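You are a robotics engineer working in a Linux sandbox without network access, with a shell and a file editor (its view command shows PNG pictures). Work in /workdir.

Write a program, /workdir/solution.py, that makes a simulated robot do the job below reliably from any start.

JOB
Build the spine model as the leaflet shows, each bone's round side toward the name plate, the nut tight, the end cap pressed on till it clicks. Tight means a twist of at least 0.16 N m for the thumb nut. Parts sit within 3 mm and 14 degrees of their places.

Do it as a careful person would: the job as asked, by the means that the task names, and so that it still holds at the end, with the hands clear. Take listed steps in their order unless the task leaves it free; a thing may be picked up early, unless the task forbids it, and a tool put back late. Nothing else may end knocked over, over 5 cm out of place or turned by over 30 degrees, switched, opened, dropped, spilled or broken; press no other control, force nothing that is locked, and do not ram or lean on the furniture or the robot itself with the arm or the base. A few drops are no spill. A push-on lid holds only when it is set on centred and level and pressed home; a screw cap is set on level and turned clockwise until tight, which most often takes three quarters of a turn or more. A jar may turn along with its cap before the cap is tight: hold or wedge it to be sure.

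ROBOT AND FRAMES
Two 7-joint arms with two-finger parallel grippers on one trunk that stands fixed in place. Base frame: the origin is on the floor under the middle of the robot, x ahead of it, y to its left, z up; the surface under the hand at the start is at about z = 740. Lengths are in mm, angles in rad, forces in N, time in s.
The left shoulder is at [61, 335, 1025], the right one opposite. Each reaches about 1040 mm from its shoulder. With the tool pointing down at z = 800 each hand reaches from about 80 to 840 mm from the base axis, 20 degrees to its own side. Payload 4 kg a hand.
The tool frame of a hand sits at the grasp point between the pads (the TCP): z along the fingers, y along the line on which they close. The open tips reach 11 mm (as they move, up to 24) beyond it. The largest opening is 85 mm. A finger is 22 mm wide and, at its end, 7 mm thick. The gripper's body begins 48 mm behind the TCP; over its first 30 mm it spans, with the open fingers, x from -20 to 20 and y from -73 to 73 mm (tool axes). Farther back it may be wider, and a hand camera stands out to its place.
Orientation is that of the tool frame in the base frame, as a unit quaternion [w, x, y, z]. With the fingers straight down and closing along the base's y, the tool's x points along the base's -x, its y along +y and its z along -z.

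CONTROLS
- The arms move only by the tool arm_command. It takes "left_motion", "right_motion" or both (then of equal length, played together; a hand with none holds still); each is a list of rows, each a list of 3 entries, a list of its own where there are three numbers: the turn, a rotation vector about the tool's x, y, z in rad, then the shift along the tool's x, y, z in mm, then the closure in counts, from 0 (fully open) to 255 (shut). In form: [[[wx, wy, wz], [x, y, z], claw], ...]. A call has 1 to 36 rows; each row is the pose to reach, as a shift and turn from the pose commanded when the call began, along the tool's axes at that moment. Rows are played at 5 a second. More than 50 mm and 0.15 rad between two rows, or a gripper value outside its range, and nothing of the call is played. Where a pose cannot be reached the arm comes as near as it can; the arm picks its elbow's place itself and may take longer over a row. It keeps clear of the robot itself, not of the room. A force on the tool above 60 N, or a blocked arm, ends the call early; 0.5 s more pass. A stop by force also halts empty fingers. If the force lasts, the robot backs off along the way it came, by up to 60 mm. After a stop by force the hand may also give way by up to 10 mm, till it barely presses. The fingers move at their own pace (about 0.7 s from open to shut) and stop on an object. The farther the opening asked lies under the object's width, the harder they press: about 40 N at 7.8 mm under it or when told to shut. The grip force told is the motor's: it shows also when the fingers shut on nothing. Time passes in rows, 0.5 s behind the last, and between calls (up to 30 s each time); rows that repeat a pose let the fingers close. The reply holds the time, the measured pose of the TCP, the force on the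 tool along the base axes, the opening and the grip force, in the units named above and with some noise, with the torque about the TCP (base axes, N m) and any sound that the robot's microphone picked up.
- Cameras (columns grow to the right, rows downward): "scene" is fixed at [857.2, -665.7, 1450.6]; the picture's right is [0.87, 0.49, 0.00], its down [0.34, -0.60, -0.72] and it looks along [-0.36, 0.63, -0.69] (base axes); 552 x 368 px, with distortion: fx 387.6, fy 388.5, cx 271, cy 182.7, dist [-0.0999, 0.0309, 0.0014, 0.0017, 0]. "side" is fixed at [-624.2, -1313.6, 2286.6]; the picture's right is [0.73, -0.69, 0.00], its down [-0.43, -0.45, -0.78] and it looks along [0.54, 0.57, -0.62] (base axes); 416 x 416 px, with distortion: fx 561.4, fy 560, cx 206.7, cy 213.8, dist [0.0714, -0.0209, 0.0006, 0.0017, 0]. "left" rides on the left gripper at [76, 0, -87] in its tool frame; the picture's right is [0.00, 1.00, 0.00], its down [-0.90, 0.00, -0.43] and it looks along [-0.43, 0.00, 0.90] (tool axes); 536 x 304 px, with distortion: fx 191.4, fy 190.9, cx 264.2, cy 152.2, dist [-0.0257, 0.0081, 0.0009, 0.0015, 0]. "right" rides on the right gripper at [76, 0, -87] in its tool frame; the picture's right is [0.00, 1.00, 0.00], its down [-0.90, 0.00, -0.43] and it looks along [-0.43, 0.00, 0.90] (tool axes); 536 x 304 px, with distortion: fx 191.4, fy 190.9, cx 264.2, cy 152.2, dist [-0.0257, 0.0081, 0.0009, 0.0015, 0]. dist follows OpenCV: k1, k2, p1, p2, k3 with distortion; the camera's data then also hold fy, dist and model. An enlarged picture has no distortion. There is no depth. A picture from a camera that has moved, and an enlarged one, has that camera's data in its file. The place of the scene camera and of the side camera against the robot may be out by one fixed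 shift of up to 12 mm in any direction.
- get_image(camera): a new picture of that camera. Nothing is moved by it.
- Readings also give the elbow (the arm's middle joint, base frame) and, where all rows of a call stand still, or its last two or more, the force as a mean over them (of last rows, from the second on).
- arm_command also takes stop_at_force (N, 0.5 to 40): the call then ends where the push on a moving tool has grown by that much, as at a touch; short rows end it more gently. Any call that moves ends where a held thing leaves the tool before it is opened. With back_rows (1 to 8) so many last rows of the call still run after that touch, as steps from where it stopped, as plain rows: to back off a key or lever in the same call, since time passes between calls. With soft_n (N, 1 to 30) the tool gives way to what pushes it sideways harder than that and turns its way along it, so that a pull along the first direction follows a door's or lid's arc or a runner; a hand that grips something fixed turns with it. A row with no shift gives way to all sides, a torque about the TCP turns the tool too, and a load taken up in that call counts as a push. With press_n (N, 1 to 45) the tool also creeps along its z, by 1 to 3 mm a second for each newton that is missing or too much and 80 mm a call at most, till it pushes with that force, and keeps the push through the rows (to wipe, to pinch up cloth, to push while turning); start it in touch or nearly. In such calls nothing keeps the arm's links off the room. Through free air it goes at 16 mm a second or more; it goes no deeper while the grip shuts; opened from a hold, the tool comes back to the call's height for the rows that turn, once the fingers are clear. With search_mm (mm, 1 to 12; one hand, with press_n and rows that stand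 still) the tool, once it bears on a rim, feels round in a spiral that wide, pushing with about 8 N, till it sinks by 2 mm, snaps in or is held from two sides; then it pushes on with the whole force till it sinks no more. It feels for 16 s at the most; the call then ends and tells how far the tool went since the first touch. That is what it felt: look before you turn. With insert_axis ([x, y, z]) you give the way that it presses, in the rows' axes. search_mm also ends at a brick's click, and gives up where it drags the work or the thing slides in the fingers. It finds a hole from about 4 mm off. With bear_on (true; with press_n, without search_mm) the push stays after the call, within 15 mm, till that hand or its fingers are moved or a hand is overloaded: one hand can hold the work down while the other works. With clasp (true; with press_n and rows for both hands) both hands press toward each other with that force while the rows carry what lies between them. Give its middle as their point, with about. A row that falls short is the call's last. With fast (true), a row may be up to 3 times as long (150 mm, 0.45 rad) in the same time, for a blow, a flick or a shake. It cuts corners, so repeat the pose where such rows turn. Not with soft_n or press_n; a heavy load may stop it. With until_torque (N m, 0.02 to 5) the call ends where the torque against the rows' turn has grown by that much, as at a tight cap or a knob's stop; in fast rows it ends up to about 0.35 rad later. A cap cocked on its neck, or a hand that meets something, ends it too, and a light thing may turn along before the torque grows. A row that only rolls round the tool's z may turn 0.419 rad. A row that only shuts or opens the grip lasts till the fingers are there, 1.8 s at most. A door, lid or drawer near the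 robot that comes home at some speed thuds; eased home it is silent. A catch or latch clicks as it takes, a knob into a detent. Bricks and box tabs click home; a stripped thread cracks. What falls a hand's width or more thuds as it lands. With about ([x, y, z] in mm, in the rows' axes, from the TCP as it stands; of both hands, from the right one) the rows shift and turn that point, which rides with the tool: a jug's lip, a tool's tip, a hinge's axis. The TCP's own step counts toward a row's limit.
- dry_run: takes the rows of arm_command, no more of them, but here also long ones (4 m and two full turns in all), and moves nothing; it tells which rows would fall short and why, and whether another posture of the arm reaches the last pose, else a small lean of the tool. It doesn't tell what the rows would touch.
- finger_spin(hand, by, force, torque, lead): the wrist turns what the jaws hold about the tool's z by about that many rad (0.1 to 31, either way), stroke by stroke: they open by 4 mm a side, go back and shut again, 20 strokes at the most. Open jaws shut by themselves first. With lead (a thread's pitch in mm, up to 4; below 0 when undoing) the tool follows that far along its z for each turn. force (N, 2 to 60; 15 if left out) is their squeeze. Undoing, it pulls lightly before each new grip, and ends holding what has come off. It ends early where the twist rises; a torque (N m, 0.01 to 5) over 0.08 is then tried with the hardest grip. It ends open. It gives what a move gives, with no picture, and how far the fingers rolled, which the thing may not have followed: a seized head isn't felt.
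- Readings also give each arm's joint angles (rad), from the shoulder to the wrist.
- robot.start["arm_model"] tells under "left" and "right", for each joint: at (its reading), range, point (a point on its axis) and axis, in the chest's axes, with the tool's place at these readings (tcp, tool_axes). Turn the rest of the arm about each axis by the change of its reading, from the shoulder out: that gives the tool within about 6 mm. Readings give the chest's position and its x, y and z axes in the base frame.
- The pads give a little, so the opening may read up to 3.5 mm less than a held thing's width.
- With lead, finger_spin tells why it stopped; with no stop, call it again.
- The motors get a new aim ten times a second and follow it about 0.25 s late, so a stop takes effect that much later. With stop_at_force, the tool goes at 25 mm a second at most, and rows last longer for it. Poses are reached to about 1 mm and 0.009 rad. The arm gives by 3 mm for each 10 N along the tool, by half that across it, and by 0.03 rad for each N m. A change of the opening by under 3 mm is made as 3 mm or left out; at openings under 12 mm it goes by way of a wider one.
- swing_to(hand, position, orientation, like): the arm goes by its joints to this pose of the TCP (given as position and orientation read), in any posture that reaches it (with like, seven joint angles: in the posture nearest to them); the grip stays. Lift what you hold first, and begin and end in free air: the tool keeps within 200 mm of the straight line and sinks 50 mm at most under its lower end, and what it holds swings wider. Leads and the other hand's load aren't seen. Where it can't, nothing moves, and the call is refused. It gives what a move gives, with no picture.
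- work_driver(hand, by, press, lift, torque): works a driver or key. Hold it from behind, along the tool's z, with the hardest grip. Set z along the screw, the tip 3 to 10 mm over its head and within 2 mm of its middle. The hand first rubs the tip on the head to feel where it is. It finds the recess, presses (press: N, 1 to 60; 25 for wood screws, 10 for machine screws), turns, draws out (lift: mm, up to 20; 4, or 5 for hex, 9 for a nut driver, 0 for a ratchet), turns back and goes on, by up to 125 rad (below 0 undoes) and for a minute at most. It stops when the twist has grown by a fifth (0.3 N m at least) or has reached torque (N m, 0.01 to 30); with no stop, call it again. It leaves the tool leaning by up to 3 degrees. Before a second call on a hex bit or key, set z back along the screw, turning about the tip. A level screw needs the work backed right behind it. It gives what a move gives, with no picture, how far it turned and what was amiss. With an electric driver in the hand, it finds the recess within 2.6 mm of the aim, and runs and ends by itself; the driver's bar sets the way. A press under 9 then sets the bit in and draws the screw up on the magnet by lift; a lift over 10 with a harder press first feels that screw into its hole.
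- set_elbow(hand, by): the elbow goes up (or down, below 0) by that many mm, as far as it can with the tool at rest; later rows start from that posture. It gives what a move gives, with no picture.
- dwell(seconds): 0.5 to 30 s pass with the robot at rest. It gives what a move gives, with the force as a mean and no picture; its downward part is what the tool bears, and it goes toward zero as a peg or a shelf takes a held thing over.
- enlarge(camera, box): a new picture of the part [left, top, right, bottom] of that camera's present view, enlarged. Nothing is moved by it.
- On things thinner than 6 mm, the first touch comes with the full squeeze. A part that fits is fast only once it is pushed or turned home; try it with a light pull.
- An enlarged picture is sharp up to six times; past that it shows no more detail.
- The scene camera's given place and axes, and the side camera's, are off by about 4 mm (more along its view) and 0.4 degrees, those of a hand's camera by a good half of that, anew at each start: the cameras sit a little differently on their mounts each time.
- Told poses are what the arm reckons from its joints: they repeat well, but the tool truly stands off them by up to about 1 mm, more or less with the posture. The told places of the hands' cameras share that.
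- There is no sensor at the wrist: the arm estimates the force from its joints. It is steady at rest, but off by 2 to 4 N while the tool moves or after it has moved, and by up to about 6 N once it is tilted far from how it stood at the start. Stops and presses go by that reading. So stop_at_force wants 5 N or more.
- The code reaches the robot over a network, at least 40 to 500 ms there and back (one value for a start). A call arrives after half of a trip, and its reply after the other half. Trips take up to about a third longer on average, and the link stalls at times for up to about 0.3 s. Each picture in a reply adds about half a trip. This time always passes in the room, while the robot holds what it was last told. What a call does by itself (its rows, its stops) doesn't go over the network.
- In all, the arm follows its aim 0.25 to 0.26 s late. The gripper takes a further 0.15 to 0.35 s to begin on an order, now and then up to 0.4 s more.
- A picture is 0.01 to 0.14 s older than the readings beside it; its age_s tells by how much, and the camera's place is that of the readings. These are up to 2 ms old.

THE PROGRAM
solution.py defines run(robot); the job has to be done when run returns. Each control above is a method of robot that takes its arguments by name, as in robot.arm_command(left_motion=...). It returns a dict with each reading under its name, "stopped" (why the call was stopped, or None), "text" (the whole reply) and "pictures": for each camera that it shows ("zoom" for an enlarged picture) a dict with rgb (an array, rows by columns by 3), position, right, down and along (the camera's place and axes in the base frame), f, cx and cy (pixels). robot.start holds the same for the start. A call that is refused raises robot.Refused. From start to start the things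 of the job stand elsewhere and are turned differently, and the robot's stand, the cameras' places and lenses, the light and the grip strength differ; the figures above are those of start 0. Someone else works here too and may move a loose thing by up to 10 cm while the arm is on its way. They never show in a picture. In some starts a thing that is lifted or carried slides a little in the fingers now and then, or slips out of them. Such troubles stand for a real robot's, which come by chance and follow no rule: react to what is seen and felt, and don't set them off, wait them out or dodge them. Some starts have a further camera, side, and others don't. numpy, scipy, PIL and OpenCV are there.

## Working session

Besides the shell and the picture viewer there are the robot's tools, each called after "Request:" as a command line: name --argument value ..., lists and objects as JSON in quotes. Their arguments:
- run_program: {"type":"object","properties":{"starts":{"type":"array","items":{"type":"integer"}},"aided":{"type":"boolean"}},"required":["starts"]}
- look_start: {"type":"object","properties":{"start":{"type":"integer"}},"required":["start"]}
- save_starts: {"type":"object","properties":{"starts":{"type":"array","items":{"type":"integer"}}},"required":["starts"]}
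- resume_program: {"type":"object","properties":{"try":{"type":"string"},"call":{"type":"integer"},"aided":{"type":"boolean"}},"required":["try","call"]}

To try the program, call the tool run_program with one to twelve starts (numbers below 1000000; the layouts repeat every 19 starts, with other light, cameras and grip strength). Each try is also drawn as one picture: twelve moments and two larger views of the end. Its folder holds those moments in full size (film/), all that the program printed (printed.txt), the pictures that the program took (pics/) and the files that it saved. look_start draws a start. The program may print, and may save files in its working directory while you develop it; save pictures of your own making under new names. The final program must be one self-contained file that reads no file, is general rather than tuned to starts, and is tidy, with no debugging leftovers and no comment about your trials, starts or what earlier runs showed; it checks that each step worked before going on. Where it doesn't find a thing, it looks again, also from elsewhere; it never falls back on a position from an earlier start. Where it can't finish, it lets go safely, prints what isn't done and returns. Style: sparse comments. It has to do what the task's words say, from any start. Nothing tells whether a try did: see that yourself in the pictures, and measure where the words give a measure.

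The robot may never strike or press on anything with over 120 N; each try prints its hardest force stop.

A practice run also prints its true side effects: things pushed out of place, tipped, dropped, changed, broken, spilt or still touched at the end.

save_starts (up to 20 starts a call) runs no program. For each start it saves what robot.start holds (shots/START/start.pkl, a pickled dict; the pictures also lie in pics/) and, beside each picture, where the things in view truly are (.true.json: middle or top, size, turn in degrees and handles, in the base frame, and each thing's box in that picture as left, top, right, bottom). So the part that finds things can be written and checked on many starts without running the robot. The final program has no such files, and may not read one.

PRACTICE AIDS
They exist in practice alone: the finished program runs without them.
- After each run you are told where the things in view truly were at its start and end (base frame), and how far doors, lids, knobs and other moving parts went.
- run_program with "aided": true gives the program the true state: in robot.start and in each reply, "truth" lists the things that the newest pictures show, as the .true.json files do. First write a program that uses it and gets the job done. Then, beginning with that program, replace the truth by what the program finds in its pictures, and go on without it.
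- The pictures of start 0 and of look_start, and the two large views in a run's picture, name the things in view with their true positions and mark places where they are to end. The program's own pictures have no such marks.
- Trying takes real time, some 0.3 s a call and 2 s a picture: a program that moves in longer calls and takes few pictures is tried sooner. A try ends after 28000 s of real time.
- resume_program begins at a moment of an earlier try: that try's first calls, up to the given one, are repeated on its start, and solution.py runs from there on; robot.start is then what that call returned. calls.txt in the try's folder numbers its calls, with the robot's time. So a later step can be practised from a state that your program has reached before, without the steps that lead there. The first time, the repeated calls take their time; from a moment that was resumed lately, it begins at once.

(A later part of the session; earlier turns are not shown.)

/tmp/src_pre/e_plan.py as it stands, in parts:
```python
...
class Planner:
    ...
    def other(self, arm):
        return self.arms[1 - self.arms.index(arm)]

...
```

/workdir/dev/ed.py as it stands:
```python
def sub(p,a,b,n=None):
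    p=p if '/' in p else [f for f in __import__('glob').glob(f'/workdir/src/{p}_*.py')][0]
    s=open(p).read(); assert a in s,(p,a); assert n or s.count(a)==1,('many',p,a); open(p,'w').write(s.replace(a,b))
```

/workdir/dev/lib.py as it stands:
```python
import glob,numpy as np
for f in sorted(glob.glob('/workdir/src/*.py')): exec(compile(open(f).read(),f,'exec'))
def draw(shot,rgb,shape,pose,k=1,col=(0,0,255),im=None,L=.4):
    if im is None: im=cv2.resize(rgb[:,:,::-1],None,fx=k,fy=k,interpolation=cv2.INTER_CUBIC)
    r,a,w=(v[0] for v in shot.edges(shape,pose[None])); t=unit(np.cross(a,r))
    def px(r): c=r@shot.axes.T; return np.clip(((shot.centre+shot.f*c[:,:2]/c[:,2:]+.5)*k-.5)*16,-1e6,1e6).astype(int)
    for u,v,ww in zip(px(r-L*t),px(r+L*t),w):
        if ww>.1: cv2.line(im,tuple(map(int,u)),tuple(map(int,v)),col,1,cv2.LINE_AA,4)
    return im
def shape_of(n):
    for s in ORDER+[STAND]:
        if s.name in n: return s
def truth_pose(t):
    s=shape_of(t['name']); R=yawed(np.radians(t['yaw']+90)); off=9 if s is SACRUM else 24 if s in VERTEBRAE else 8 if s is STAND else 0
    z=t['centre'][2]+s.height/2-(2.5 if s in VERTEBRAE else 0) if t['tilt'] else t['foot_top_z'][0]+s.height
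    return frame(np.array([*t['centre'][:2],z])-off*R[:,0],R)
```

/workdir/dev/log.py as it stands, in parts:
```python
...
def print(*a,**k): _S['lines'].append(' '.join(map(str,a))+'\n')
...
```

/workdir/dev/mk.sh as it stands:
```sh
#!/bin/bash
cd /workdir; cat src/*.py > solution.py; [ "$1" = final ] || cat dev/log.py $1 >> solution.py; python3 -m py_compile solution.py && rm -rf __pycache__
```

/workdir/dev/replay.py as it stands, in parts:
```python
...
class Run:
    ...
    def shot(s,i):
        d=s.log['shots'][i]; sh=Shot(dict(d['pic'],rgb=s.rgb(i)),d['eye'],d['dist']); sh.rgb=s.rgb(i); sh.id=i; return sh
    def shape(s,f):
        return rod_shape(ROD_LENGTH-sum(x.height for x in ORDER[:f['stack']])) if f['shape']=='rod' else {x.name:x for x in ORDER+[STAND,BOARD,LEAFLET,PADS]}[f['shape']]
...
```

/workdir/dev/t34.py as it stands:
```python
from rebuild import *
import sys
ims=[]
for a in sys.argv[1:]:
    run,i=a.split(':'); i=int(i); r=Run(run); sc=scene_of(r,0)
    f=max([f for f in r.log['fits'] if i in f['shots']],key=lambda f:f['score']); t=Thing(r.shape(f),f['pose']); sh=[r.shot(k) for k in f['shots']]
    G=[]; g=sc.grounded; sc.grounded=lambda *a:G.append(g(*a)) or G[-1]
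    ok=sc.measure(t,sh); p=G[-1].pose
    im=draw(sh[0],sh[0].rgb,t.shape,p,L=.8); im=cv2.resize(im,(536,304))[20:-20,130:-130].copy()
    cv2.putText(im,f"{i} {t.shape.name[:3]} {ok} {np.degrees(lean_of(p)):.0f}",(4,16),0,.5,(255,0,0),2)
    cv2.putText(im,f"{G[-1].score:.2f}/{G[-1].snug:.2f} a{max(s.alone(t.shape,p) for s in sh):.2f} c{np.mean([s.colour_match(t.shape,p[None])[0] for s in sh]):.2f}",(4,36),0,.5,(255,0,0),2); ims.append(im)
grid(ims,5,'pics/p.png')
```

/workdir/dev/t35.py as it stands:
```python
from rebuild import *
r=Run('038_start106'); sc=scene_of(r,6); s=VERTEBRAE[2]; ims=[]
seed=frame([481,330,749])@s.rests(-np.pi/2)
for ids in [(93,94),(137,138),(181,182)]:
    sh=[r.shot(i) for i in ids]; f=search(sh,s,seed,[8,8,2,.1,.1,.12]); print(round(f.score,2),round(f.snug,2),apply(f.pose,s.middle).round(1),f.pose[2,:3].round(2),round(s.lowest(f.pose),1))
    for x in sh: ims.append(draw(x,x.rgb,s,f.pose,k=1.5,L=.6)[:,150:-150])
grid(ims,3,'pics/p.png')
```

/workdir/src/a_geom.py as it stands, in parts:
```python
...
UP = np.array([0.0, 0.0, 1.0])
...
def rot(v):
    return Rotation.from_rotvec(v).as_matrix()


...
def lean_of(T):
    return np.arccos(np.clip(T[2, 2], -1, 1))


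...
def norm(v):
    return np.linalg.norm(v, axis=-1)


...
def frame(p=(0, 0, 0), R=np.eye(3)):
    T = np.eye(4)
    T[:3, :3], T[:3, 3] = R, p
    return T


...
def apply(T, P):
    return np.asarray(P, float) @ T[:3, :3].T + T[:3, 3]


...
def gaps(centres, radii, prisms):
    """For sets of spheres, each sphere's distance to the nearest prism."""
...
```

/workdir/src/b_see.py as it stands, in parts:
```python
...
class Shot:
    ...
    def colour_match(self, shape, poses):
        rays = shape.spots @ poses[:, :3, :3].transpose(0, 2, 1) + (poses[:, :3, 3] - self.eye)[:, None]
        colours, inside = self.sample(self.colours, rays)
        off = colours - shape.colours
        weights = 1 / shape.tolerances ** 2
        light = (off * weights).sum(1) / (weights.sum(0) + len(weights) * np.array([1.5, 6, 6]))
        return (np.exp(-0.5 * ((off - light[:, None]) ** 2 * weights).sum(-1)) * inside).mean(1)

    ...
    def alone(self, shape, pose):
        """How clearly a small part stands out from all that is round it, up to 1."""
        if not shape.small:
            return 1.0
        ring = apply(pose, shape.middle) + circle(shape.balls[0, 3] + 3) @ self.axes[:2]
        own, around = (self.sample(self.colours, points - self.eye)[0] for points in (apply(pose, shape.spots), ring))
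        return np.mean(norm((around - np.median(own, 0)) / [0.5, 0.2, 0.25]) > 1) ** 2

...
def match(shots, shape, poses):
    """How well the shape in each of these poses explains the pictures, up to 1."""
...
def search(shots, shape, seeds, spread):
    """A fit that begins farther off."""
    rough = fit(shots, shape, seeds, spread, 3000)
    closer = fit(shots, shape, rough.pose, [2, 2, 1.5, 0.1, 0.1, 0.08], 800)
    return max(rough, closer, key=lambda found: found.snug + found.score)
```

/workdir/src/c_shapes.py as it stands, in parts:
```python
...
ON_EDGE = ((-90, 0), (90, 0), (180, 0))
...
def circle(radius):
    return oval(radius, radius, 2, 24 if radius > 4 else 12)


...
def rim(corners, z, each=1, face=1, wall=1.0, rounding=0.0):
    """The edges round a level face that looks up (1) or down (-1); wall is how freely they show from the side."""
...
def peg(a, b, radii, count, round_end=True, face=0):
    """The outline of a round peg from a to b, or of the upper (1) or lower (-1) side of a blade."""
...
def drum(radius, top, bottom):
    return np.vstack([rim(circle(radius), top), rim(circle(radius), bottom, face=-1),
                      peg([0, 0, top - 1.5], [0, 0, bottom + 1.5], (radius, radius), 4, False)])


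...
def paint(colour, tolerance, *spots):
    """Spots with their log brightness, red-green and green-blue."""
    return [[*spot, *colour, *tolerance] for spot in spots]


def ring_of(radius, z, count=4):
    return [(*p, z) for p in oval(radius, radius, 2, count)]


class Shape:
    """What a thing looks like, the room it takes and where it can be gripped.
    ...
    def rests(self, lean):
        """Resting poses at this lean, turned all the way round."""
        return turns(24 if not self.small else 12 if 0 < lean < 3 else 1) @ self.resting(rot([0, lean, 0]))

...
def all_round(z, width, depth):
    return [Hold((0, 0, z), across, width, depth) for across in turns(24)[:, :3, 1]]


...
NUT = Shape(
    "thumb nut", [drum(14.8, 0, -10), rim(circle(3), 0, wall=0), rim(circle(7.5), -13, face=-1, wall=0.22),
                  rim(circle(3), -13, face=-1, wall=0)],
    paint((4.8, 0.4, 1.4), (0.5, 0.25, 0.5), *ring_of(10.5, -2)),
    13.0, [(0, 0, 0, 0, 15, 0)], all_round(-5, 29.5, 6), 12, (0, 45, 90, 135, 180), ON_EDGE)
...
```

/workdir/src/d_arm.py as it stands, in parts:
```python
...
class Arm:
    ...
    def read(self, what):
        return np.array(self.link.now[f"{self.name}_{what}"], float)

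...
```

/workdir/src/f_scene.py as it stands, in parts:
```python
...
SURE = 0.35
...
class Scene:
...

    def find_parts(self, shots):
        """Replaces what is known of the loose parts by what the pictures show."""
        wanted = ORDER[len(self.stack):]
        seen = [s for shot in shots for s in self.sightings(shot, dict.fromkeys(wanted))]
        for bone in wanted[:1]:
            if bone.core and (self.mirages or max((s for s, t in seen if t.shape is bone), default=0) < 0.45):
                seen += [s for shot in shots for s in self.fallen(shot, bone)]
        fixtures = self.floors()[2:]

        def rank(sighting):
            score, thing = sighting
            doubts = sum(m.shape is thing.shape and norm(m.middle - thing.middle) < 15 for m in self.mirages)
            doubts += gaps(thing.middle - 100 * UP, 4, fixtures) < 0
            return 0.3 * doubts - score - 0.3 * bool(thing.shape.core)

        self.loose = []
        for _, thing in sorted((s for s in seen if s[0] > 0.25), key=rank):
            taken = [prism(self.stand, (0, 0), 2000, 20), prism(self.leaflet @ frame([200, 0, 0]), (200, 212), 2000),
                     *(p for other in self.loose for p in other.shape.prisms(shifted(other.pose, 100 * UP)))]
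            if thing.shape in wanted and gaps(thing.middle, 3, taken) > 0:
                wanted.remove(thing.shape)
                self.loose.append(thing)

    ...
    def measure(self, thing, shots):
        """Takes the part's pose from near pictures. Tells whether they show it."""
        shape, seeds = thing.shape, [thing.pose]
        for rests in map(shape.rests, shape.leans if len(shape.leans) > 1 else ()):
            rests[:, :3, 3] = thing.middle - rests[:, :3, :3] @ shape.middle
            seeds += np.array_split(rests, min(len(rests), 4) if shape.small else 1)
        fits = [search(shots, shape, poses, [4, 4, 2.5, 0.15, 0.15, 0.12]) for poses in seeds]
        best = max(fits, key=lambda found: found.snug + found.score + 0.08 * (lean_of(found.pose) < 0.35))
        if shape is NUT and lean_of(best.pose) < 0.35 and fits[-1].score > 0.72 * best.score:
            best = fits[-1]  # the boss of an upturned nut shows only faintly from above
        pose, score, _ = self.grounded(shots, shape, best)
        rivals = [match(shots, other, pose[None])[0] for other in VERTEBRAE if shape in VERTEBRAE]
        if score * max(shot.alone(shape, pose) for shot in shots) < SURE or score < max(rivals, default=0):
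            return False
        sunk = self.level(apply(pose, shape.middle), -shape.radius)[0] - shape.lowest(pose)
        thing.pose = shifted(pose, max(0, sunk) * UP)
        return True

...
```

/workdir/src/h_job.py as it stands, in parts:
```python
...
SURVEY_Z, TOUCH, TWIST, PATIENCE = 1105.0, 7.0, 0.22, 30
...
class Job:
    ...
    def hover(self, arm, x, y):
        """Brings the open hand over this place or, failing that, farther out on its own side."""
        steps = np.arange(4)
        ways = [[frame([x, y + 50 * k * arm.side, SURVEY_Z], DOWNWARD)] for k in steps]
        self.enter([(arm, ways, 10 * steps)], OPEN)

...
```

```bash
cd /workdir && export OMP_NUM_THREADS=1 OPENBLAS_NUM_THREADS=1 && cat dev/replay.py | head -60; nproc; dev/py - <<'E'
from ed import sub
sub('e',"big, wide = radii > 15, other_radii > 11","big, wide = radii > 15, other_radii > 7")
sub('h','''    def hover(self, arm, x, y):''','''    def hover(self, arm, x, y, z=SURVEY_Z):''')
sub('h','''[x, y + 50 * k * arm.side, SURVEY_Z]''','''[x, y + 50 * k * arm.side, z]''')
sub('h','''self.hover(arm, 330, 340 * arm.side)''','''self.hover(arm, 300, 400 * arm.side, REST_Z)''')
sub('h','''SURVEY_Z, TOUCH, TWIST, PATIENCE = 1105.0, 7.0, 0.22, 30''','''SURVEY_Z, REST_Z, TOUCH, TWIST, PATIENCE = 1105.0, 1200.0, 7.0, 0.22, 30''')
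E
dev/mk.sh; dev/py dev/t34.py 036_start67:28 036_start8:28 037_start4:48 037_start4:248 037_start5:68 037_start5:200 038_start101:198 038_start104:127 038_start104:149
```

```text
from lib import *
import pickle,json,os
from data import grid
class Run:
    def __init__(s,pre):
        s.dir=sorted(glob.glob(f'/workdir/runs/{pre}*'))[-1]; s.log=pickle.load(open(s.dir+'/log.pk','rb'))
        s.files=sorted(glob.glob(s.dir+'/pics/*_zoom.png'),key=lambda f:int(os.path.basename(f).split('_')[0]))
    def rgb(s,i): return cv2.imread(s.files[i])[:,:,::-1].copy()
    def shot(s,i):
        d=s.log['shots'][i]; sh=Shot(dict(d['pic'],rgb=s.rgb(i)),d['eye'],d['dist']); sh.rgb=s.rgb(i); sh.id=i; return sh
    def shape(s,f):
        return rod_shape(ROD_LENGTH-sum(x.height for x in ORDER[:f['stack']])) if f['shape']=='rod' else {x.name:x for x in ORDER+[STAND,BOARD,LEAFLET,PADS]}[f['shape']]
    def pics(s,f,pose=None):
        return [cv2.resize(draw(sh,sh.rgb,s.shape(f),f['pose'] if pose is None else pose),(536,304)) for sh in map(s.shot,f['shots'][:2])]
1
```

View /workdir/pics/p.png

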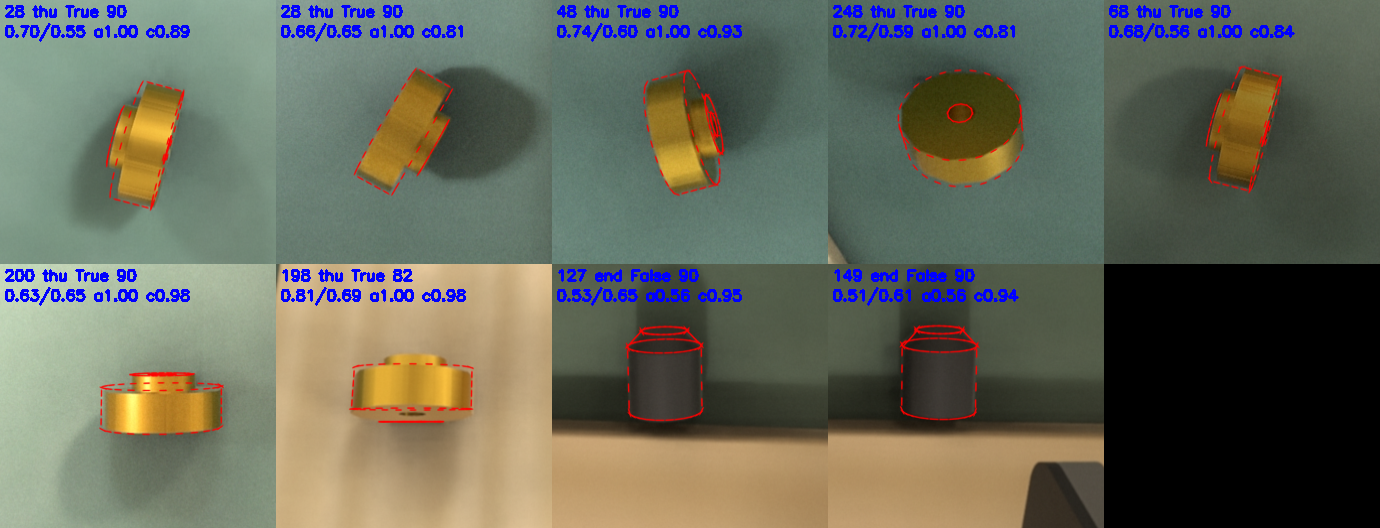

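```bash
cd /workdir && export OMP_NUM_THREADS=1 OPENBLAS_NUM_THREADS=1 && cat > dev/t36.py <<'E'
from rebuild import *
import sys
def nut(sides,spots):
    e=[drum(14.8, 0, -10), rim(circle(3), 0, wall=0), rim(circle(7.5), -13, face=-1, wall=0.22), rim(circle(3), -13, face=-1, wall=0)]
    if sides: e.append(peg([0,0,-10.7],[0,0,-12.4],(7.5,7.5),sides,False))
    return Shape("thumb nut",e,paint((4.8, 0.4, 1.4), (0.5, 0.25, 0.5), *ring_of(10.5, -2),*spots),13.0, [(0, 0, 0, 0, 15, 0)], all_round(-5, 29.5, 6), 12, (0, 45, 90, 135, 180), ON_EDGE)
V=[nut(0,[]),nut(3,[]),nut(0,ring_of(5,-12)),nut(3,ring_of(5,-12)),nut(3,[(0,0,-12)]*2+ring_of(5,-12))]
for a in '036_start67:28 036_start8:28 037_start4:48 037_start4:248 037_start5:68 037_start5:200 038_start101:198'.split():
    run,i=a.split(':'); i=int(i); r=Run(run)
    f=max([f for f in r.log['fits'] if i in f['shots']],key=lambda f:f['score']); sh=[r.shot(k) for k in f['shots']]
    p=f['pose']; flip=frame([0,0,-10],rot([np.pi,0,0]))
    if i==198: p=p@flip
    out=[]
    for s in V:
        g=[search(sh,s,q,[2,2,2,.1,.1,.12]) for q in (p,p@flip)]
        out.append(f"{g[0].score:.2f}/{g[0].snug:.2f} {g[0].score+g[0].snug-g[1].score-g[1].snug:+.2f}")
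    print(a,len(sh),' | '.join(out))
E
dev/py dev/t36.py
```

```text
036_start67:28 2 0.70/0.71 +0.28 | 0.66/0.73 +0.45 | 0.64/0.67 +0.46 | 0.66/0.61 +0.44 | 0.60/0.68 +0.48
036_start8:28 2 0.70/0.62 -0.12 | 0.50/0.61 -0.26 | 0.45/0.62 -0.41 | 0.35/0.59 -0.47 | 0.33/0.58 -0.48
037_start4:48 2 0.73/0.69 +0.23 | 0.69/0.72 +0.41 | 0.68/0.67 +0.24 | 0.65/0.70 +0.38 | 0.68/0.65 +0.32
037_start4:248 2 0.72/0.65 +0.28 | 0.63/0.66 +0.26 | 0.71/0.69 +0.32 | 0.63/0.64 +0.22 | 0.64/0.65 +0.25
037_start5:68 2 0.69/0.61 +0.20 | 0.66/0.66 +0.43 | 0.68/0.65 +0.42 | 0.65/0.65 +0.44 | 0.63/0.68 +0.42
037_start5:200 2 0.71/0.59 +0.08 | 0.70/0.62 +0.32 | 0.70/0.61 +0.33 | 0.69/0.61 +0.44 | 0.69/0.61 +0.39
038_start101:198 2 0.74/0.57 -0.08 | 0.66/0.59 -0.03 | 0.75/0.57 +0.06 | 0.66/0.60 +0.24 | 0.67/0.59 +0.24
```

```bash
cd /workdir && export OMP_NUM_THREADS=1 OPENBLAS_NUM_THREADS=1 && dev/py - <<'E'
from ed import sub
sub('c','''                  rim(circle(3), -13, face=-1, wall=0)],
    paint((4.8, 0.4, 1.4), (0.5, 0.25, 0.5), *ring_of(10.5, -2)),''','''                  rim(circle(3), -13, face=-1, wall=0), peg([0, 0, -10.7], [0, 0, -12.4], (7.5, 7.5), 3, False)],
    paint((4.8, 0.4, 1.4), (0.5, 0.25, 0.5), *ring_of(10.5, -2), *ring_of(5, -12)),''')
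E
dev/mk.sh; cat > dev/t37.py <<'E'
from rebuild import *
import sys
s=NUT
for d in sorted(sum((glob.glob(f'runs/{p}*') for p in sys.argv[1:]),[])):
    r=Run(os.path.basename(d)); seen=set(); out=[]
    for f in r.log['fits']:
        if f['who']=='measure' and f['shape']=='thumb nut' and f['score']>.4 and f['shots'][0] not in seen and f['pose'][2,3]<800 and abs(f['pose'][2,2])>.9:
            seen.add(f['shots'][0]); sh=[r.shot(i) for i in f['shots']]; mid=apply(f['pose'],s.middle); g=[]
            for lean in (0,np.pi):
                rs=s.rests(lean); rs[:,:3,3]=mid-rs[:,:3,:3]@s.middle
                g.append(search(sh,s,rs,[4,4,2.5,.15,.15,.12]))
            out.append(f"#{f['shots'][0]} was{np.degrees(lean_of(f['pose'])):.0f} up{g[0].score:.2f}/{g[0].snug:.2f} fl{g[1].score:.2f}/{g[1].snug:.2f} R{g[1].score/g[0].score:.2f}")
    print(d[5:],*out,sep='  ')
E
timeout 560 dev/py dev/t37.py 036 037 038
```

```text
036_start67  #22 was0 up0.81/0.55 fl0.55/0.45 R0.68  #25 was0 up0.82/0.64 fl0.57/0.48 R0.69  #31 was0 up0.84/0.52 fl0.72/0.56 R0.85  #238 was0 up0.82/0.58 fl0.74/0.50 R0.89
036_start8  #25 was0 up0.84/0.63 fl0.57/0.53 R0.67  #31 was0 up0.83/0.50 fl0.71/0.58 R0.85  #210 was0 up0.82/0.53 fl0.70/0.57 R0.86
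037_start4  #22 was0 up0.86/0.72 fl0.56/0.61 R0.65  #24 was2 up0.82/0.71 fl0.55/0.63 R0.68  #42 was1 up0.85/0.67 fl0.56/0.61 R0.65  #45 was1 up0.84/0.73 fl0.57/0.64 R0.68  #245 was3 up0.83/0.76 fl0.71/0.61 R0.86
037_start5  #22 was1 up0.88/0.64 fl0.58/0.52 R0.65  #24 was2 up0.85/0.64 fl0.56/0.53 R0.65  #62 was0 up0.87/0.65 fl0.56/0.53 R0.64  #65 was12 up0.77/0.48 fl0.57/0.46 R0.74  #197 was179 up0.35/0.59 fl0.44/0.57 R1.23  #212 was2 up0.83/0.56 fl0.56/0.49 R0.68
038_start100  #119 was0 up0.83/0.64 fl0.55/0.50 R0.66
038_start101  #150 was0 up0.81/0.55 fl0.54/0.40 R0.67  #195 was180 up0.81/0.55 fl0.66/0.50 R0.81
038_start102  #119 was0 up0.85/0.65 fl0.56/0.46 R0.66
038_start103
038_start104  #116 was0 up0.85/0.70 fl0.56/0.53 R0.66
038_start105  #119 was0 up0.84/0.57 fl0.55/0.45 R0.65
038_start106
038_start107  #141 was0 up0.83/0.66 fl0.54/0.56 R0.65
038_start108  #136 was0 up0.77/0.60 fl0.53/0.48 R0.69
038_start109  #150 was0 up0.77/0.60 fl0.53/0.58 R0.69
038_start110  #119 was0 up0.79/0.61 fl0.54/0.43 R0.68
038_start111  #138 was0 up0.78/0.68 fl0.53/0.52 R0.68
```

```bash
cd /workdir && export OMP_NUM_THREADS=1 OPENBLAS_NUM_THREADS=1 && dev/py - <<'E'
from ed import sub
sub('f',"fits[-1].score > 0.72 * best.score","fits[-1].score > 0.76 * best.score")
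E
dev/mk.sh; dev/py dev/t34.py 036_start67:25 036_start67:31 036_start67:238 036_start8:31 036_start8:210 037_start4:245 037_start5:65 037_start5:197 038_start101:195 038_start101:198
```

```text
(no output)
```

View /workdir/pics/p.png

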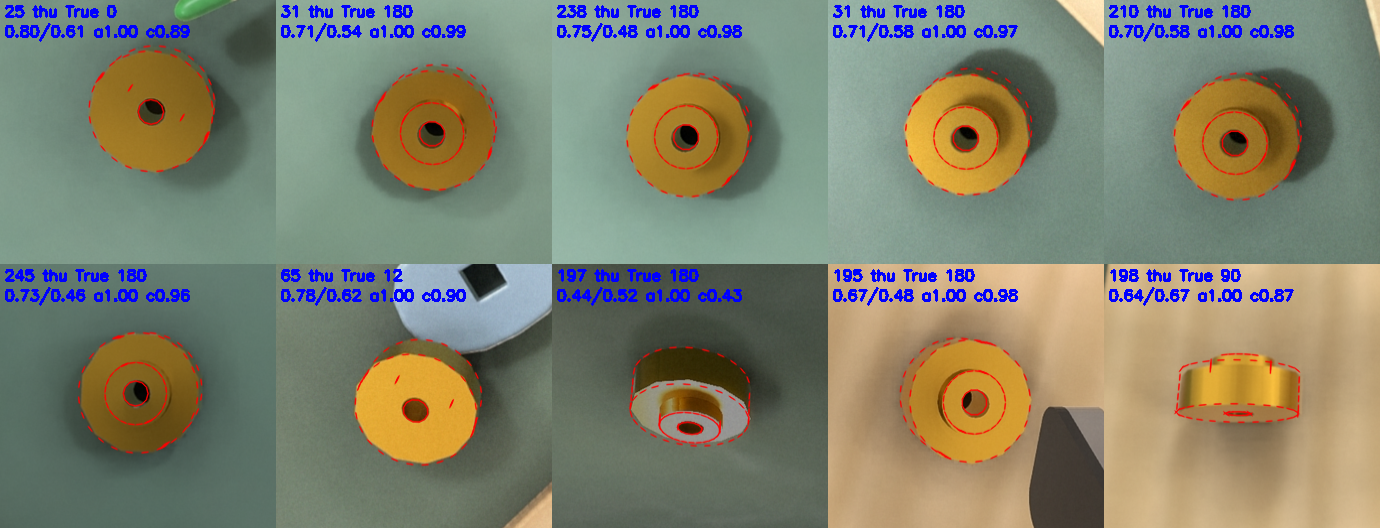

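```bash
cd /workdir && export OMP_NUM_THREADS=1 OPENBLAS_NUM_THREADS=1 && cat > dev/t38.py <<'E'
from rebuild import *
import sys,re
R=[]
for d in sorted(sum((glob.glob(f'runs/{p}*') for p in sys.argv[1:]),[])):
    r=Run(os.path.basename(d)); G={}; txt=open(d+'/log.txt').read()
    for f in r.log['fits']:
        if f['who'] in('measure','<genexpr>','<listcomp>') and f['shape'] in('thumb nut','end cap','steel collar'): G.setdefault(f['shots'][0],[]).append(f)
    for i,F in G.items():
        f=max(F,key=lambda f:f['score']+f['snug']); s=r.shape(f); sh=[r.shot(k) for k in f['shots']]; p=f['pose']
        sc=match(sh,s,p[None])[0]; al=max(x.alone(s,p) for x in sh); co=np.mean([x.colour_match(s,p[None])[0] for x in sh])
        m=re.search(r'measured (\w+)[^\n]*# %d\n((?:[^\n]*\n){0,6})'%i,txt); held=bool(m and re.match(r'(?:(?!measured|Trouble).)*held',m[2],re.S))
        R.append((s.name[:5],held,round(float(sc),2),round(float(f['snug']),2),round(float(al),2),round(float(co),2),d[5:8]+':'+d.split('start')[1],i))
for n in('steel','thumb','end c'):
    real=sorted([x for x in R if x[0]==n and x[1]],key=lambda x:x[2]*x[4]); print(n,len(real),'held; worst',[x[2:6] for x in real[:5]])
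    for x in sorted([x for x in R if x[0]==n and not x[1] and x[2]>.3],key=lambda x:-x[2]*x[4])[:16]: print('   ',*x[2:])
E
timeout 560 dev/py dev/t38.py 031 037 038
```

```text
steel 13 held; worst [(0.76, 0.77, 1.0, 1.0), (0.77, 0.79, 1.0, 1.0), (0.78, 0.65, 1.0, 0.99), (0.79, 0.87, 1.0, 0.97), (0.8, 0.89, 1.0, 1.0)]
    0.9 0.8 1.0 0.99 037:5 26
    0.89 0.81 1.0 0.98 031:68 165
    0.89 0.9 1.0 0.99 031:69 202
    0.88 0.62 1.0 0.99 031:64 157
    0.88 0.91 1.0 1.0 031:67 181
    0.87 0.87 1.0 0.98 031:74 106
    0.86 0.77 1.0 0.99 031:72 112
    0.86 0.74 1.0 0.98 037:5 28
    0.85 0.86 1.0 0.98 037:4 26
    0.83 0.75 1.0 0.99 031:73 139
    0.83 0.85 1.0 0.98 037:4 28
    0.82 0.72 1.0 0.98 031:60 160
    0.8 0.75 1.0 0.98 031:61 115
    0.8 0.86 1.0 0.99 031:62 112
    0.79 0.78 1.0 1.0 031:60 206
    0.78 0.82 1.0 1.0 031:63 115
thumb 24 held; worst [(0.4, 0.57, 1.0, 0.5), (0.47, 0.69, 1.0, 0.7), (0.62, 0.65, 1.0, 0.8), (0.63, 0.7, 1.0, 0.8), (0.64, 0.71, 1.0, 0.82)]
    0.88 0.68 1.0 0.97 037:5 22
    0.87 0.61 1.0 0.96 031:67 215
    0.87 0.63 1.0 0.95 031:67 239
    0.87 0.61 1.0 0.96 031:67 241
    0.87 0.64 1.0 0.96 031:67 263
    0.86 0.62 1.0 0.97 031:67 188
    0.86 0.75 1.0 0.96 037:4 22
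    0.86 0.64 1.0 0.97 037:5 24
    0.85 0.7 1.0 0.96 031:74 113
    0.84 0.62 1.0 0.95 031:64 164
    0.83 0.68 1.0 0.94 031:61 122
    0.83 0.67 1.0 0.95 031:62 119
    0.83 0.65 1.0 0.95 031:73 146
    0.82 0.7 1.0 0.95 031:68 172
    0.82 0.61 1.0 0.94 031:69 209
    0.82 0.7 1.0 0.94 037:4 24
end c 20 held; worst [(0.53, 0.72, 0.63, 0.94), (0.44, 0.7, 1.0, 0.95), (0.47, 0.59, 1.0, 0.89), (0.53, 0.64, 1.0, 0.88), (0.55, 0.6, 1.0, 0.85)]
    0.78 0.64 1.0 0.95 031:64 177
    0.77 0.63 1.0 0.94 031:74 124
    0.76 0.67 1.0 0.94 031:68 183
    0.75 0.67 1.0 0.92 031:62 130
    0.75 0.7 1.0 0.98 031:69 220
    0.75 0.69 1.0 0.96 031:72 142
    0.75 0.64 1.0 0.93 031:73 157
    0.73 0.77 1.0 0.91 037:4 30
    0.73 0.61 1.0 0.9 037:5 30
    0.68 0.78 1.0 0.97 031:61 135
    0.7 0.71 0.92 0.96 031:63 133
    0.62 0.59 1.0 0.94 037:5 223
    0.61 0.71 1.0 0.91 031:71 193
    0.57 0.82 1.0 0.88 031:61 133
    0.46 0.6 1.0 0.93 037:4 32
    0.61 0.58 0.69 0.95 038:104 149
```

```bash
cd /workdir && export OMP_NUM_THREADS=1 OPENBLAS_NUM_THREADS=1 && sed -i '/^for n in/,$d' dev/t38.py && cat >> dev/t38.py <<'E'
pickle.dump(R,open('/tmp/R.pk','wb'))
for x in sorted([x for x in R if x[2]>.3 and x[2]*x[4]<.5],key=lambda x:(x[0],-x[2]*x[4])): print(*x)
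E
timeout 560 dev/py dev/t38.py 031 035 036 037 038
```

```text
end c True 0.59 0.65 0.84 0.97 035:8 195
end c True 0.47 0.59 1.0 0.89 038:104 236
end c False 0.46 0.6 1.0 0.93 037:4 32
end c True 0.44 0.7 1.0 0.95 038:107 152
end c False 0.61 0.58 0.69 0.95 038:104 149
end c True 0.54 0.78 0.77 0.96 036:67 294
end c True 0.53 0.72 0.63 0.94 038:104 233
end c False 0.42 0.72 0.77 0.72 038:104 191
end c False 0.52 0.65 0.56 0.94 038:104 127
steel False 0.4 0.47 1.0 0.84 036:8 155
steel False 0.43 0.47 0.69 0.87 031:60 384
steel False 0.51 0.59 0.56 0.91 031:60 184
steel False 0.5 0.59 0.56 0.73 031:60 182
steel False 0.66 0.73 0.39 0.93 031:60 274
steel False 0.65 0.56 0.39 0.93 031:60 272
steel False 0.55 0.69 0.44 0.79 031:60 362
steel False 0.54 0.56 0.44 0.81 031:60 296
steel False 0.41 0.56 0.56 0.96 031:60 228
steel False 0.44 0.44 0.29 0.93 031:60 318
steel False 0.36 0.54 0.25 0.8 031:60 250
steel False 0.61 0.78 0.14 0.88 031:60 340
steel False 0.49 0.6 0.14 0.88 031:60 406
thumb False 0.49 0.54 1.0 0.75 035:8 193
thumb True 0.47 0.69 1.0 0.7 038:101 198
thumb False 0.41 0.67 1.0 0.58 038:101 173
thumb True 0.4 0.57 1.0 0.5 037:5 197
thumb False 0.37 0.76 0.77 0.49 031:67 313
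thumb False 0.37 0.57 0.69 0.56 031:67 402
thumb False 0.34 0.61 0.63 0.41 031:67 311
thumb False 0.36 0.77 0.34 0.48 031:67 309
```

```bash
cd /workdir && export OMP_NUM_THREADS=1 OPENBLAS_NUM_THREADS=1 && dev/py - <<'E'
from ed import sub
sub('f','''    def find_parts(self, shots):''','''    def doubts(self, thing):
        """How often a near look has not borne out a sighting like this one."""
        return sum(other.shape is thing.shape and norm(other.middle - thing.middle) < 15 for other in self.mirages)

    def find_parts(self, shots):''')
sub('f','''            doubts = sum(m.shape is thing.shape and norm(m.middle - thing.middle) < 15 for m in self.mirages)
            doubts += gaps(thing.middle - 100 * UP, 4, fixtures) < 0
''','''            doubts = self.doubts(thing) + (gaps(thing.middle - 100 * UP, 4, fixtures) < 0)
''')
sub('f','''        if score * max(shot.alone(shape, pose) for shot in shots) < SURE or score < max(rivals, default=0):''',
'''        needed = SURE * 0.82 ** min(self.doubts(thing), 2)
        if score * max(shot.alone(shape, pose) for shot in shots) < needed or score < max(rivals, default=0):''')
E
dev/mk.sh; grep -n "measured.*green" runs/038_start106*/log.txt | cut -c1-110; grep -n "def draw" -A16 dev/lib.py; dev/py dev/t35.py
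```

```text
97:[468|283]   measured True green- (493.9 308.2 761.5) (0 0 1) 0.65 # 70
107:[542|333]   measured False green- (490.7 340.6 764.2) (0.09 -0.07 -0.99) -0.01 # 93
111:[612|376]   measured False green- (451.1 28.9 753.1) (0.04 -0.12 -0.99) 0.18 # 115
115:[687|420]   measured False green- (488.4 343.7 764.4) (0.16 -0.19 -0.97) -0.01 # 137
119:[751|462]   measured False green- (450.6 27.9 753.6) (0.02 -0.05 -1) 0.16 # 159
123:[819|506]   measured False green- (492.6 337.5 761.6) (0 0.09 -1) -0.02 # 181
127:[889|549]   measured False green- (450.1 26.6 752.5) (-0.03 -0.02 -1) 0.19 # 203
136:[1027|645]   measured False green- (490.2 342.4 766.4) (0.2 -0.15 -0.97) -0.01 # 251
145:[1172|744]   measured False green- (451 28.7 753) (0.03 -0.11 -0.99) 0.22 # 299
154:[1320|844]   measured False green- (492.2 337.4 763) (0.04 0.09 -0.99) -0.01 # 347
3:def draw(shot,rgb,shape,pose,k=1,col=(0,0,255),im=None,L=.4):
4-    if im is None: im=cv2.resize(rgb[:,:,::-1],None,fx=k,fy=k,interpolation=cv2.INTER_CUBIC)
5-    r,a,w=(v[0] for v in shot.edges(shape,pose[None])); t=unit(np.cross(a,r))
6-    def px(r): c=r@shot.axes.T; return np.clip(((shot.centre+shot.f*c[:,:2]/c[:,2:]+.5)*k-.5)*16,-1e6,1e6).astype(int)
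7-    for u,v,ww in zip(px(r-L*t),px(r+L*t),w):
8-        if ww>.1: cv2.line(im,tuple(map(int,u)),tuple(map(int,v)),col,1,cv2.LINE_AA,4)
9-    return im
10-def shape_of(n):
11-    for s in ORDER+[STAND]:
12-        if s.name in n: return s
13-def truth_pose(t):
14-    s=shape_of(t['name']); R=yawed(np.radians(t['yaw']+90)); off=9 if s is SACRUM else 24 if s in VERTEBRAE else 8 if s is STAND else 0
15-    z=t['centre'][2]+s.height/2-(2.5 if s in VERTEBRAE else 0) if t['tilt'] else t['foot_top_z'][0]+s.height
16-    return frame(np.array([*t['centre'][:2],z])-off*R[:,0],R)
0.24 0.6 [480.8 330.8 789.8] [ 1.   -0.02  0.01] 750.1
0.32 0.58 [480.9 330.2 787.2] [ 1.   -0.08 -0.03] 747.2
0.29 0.55 [480.4 329.8 787.8] [ 1.   -0.09 -0.01] 748.1
```

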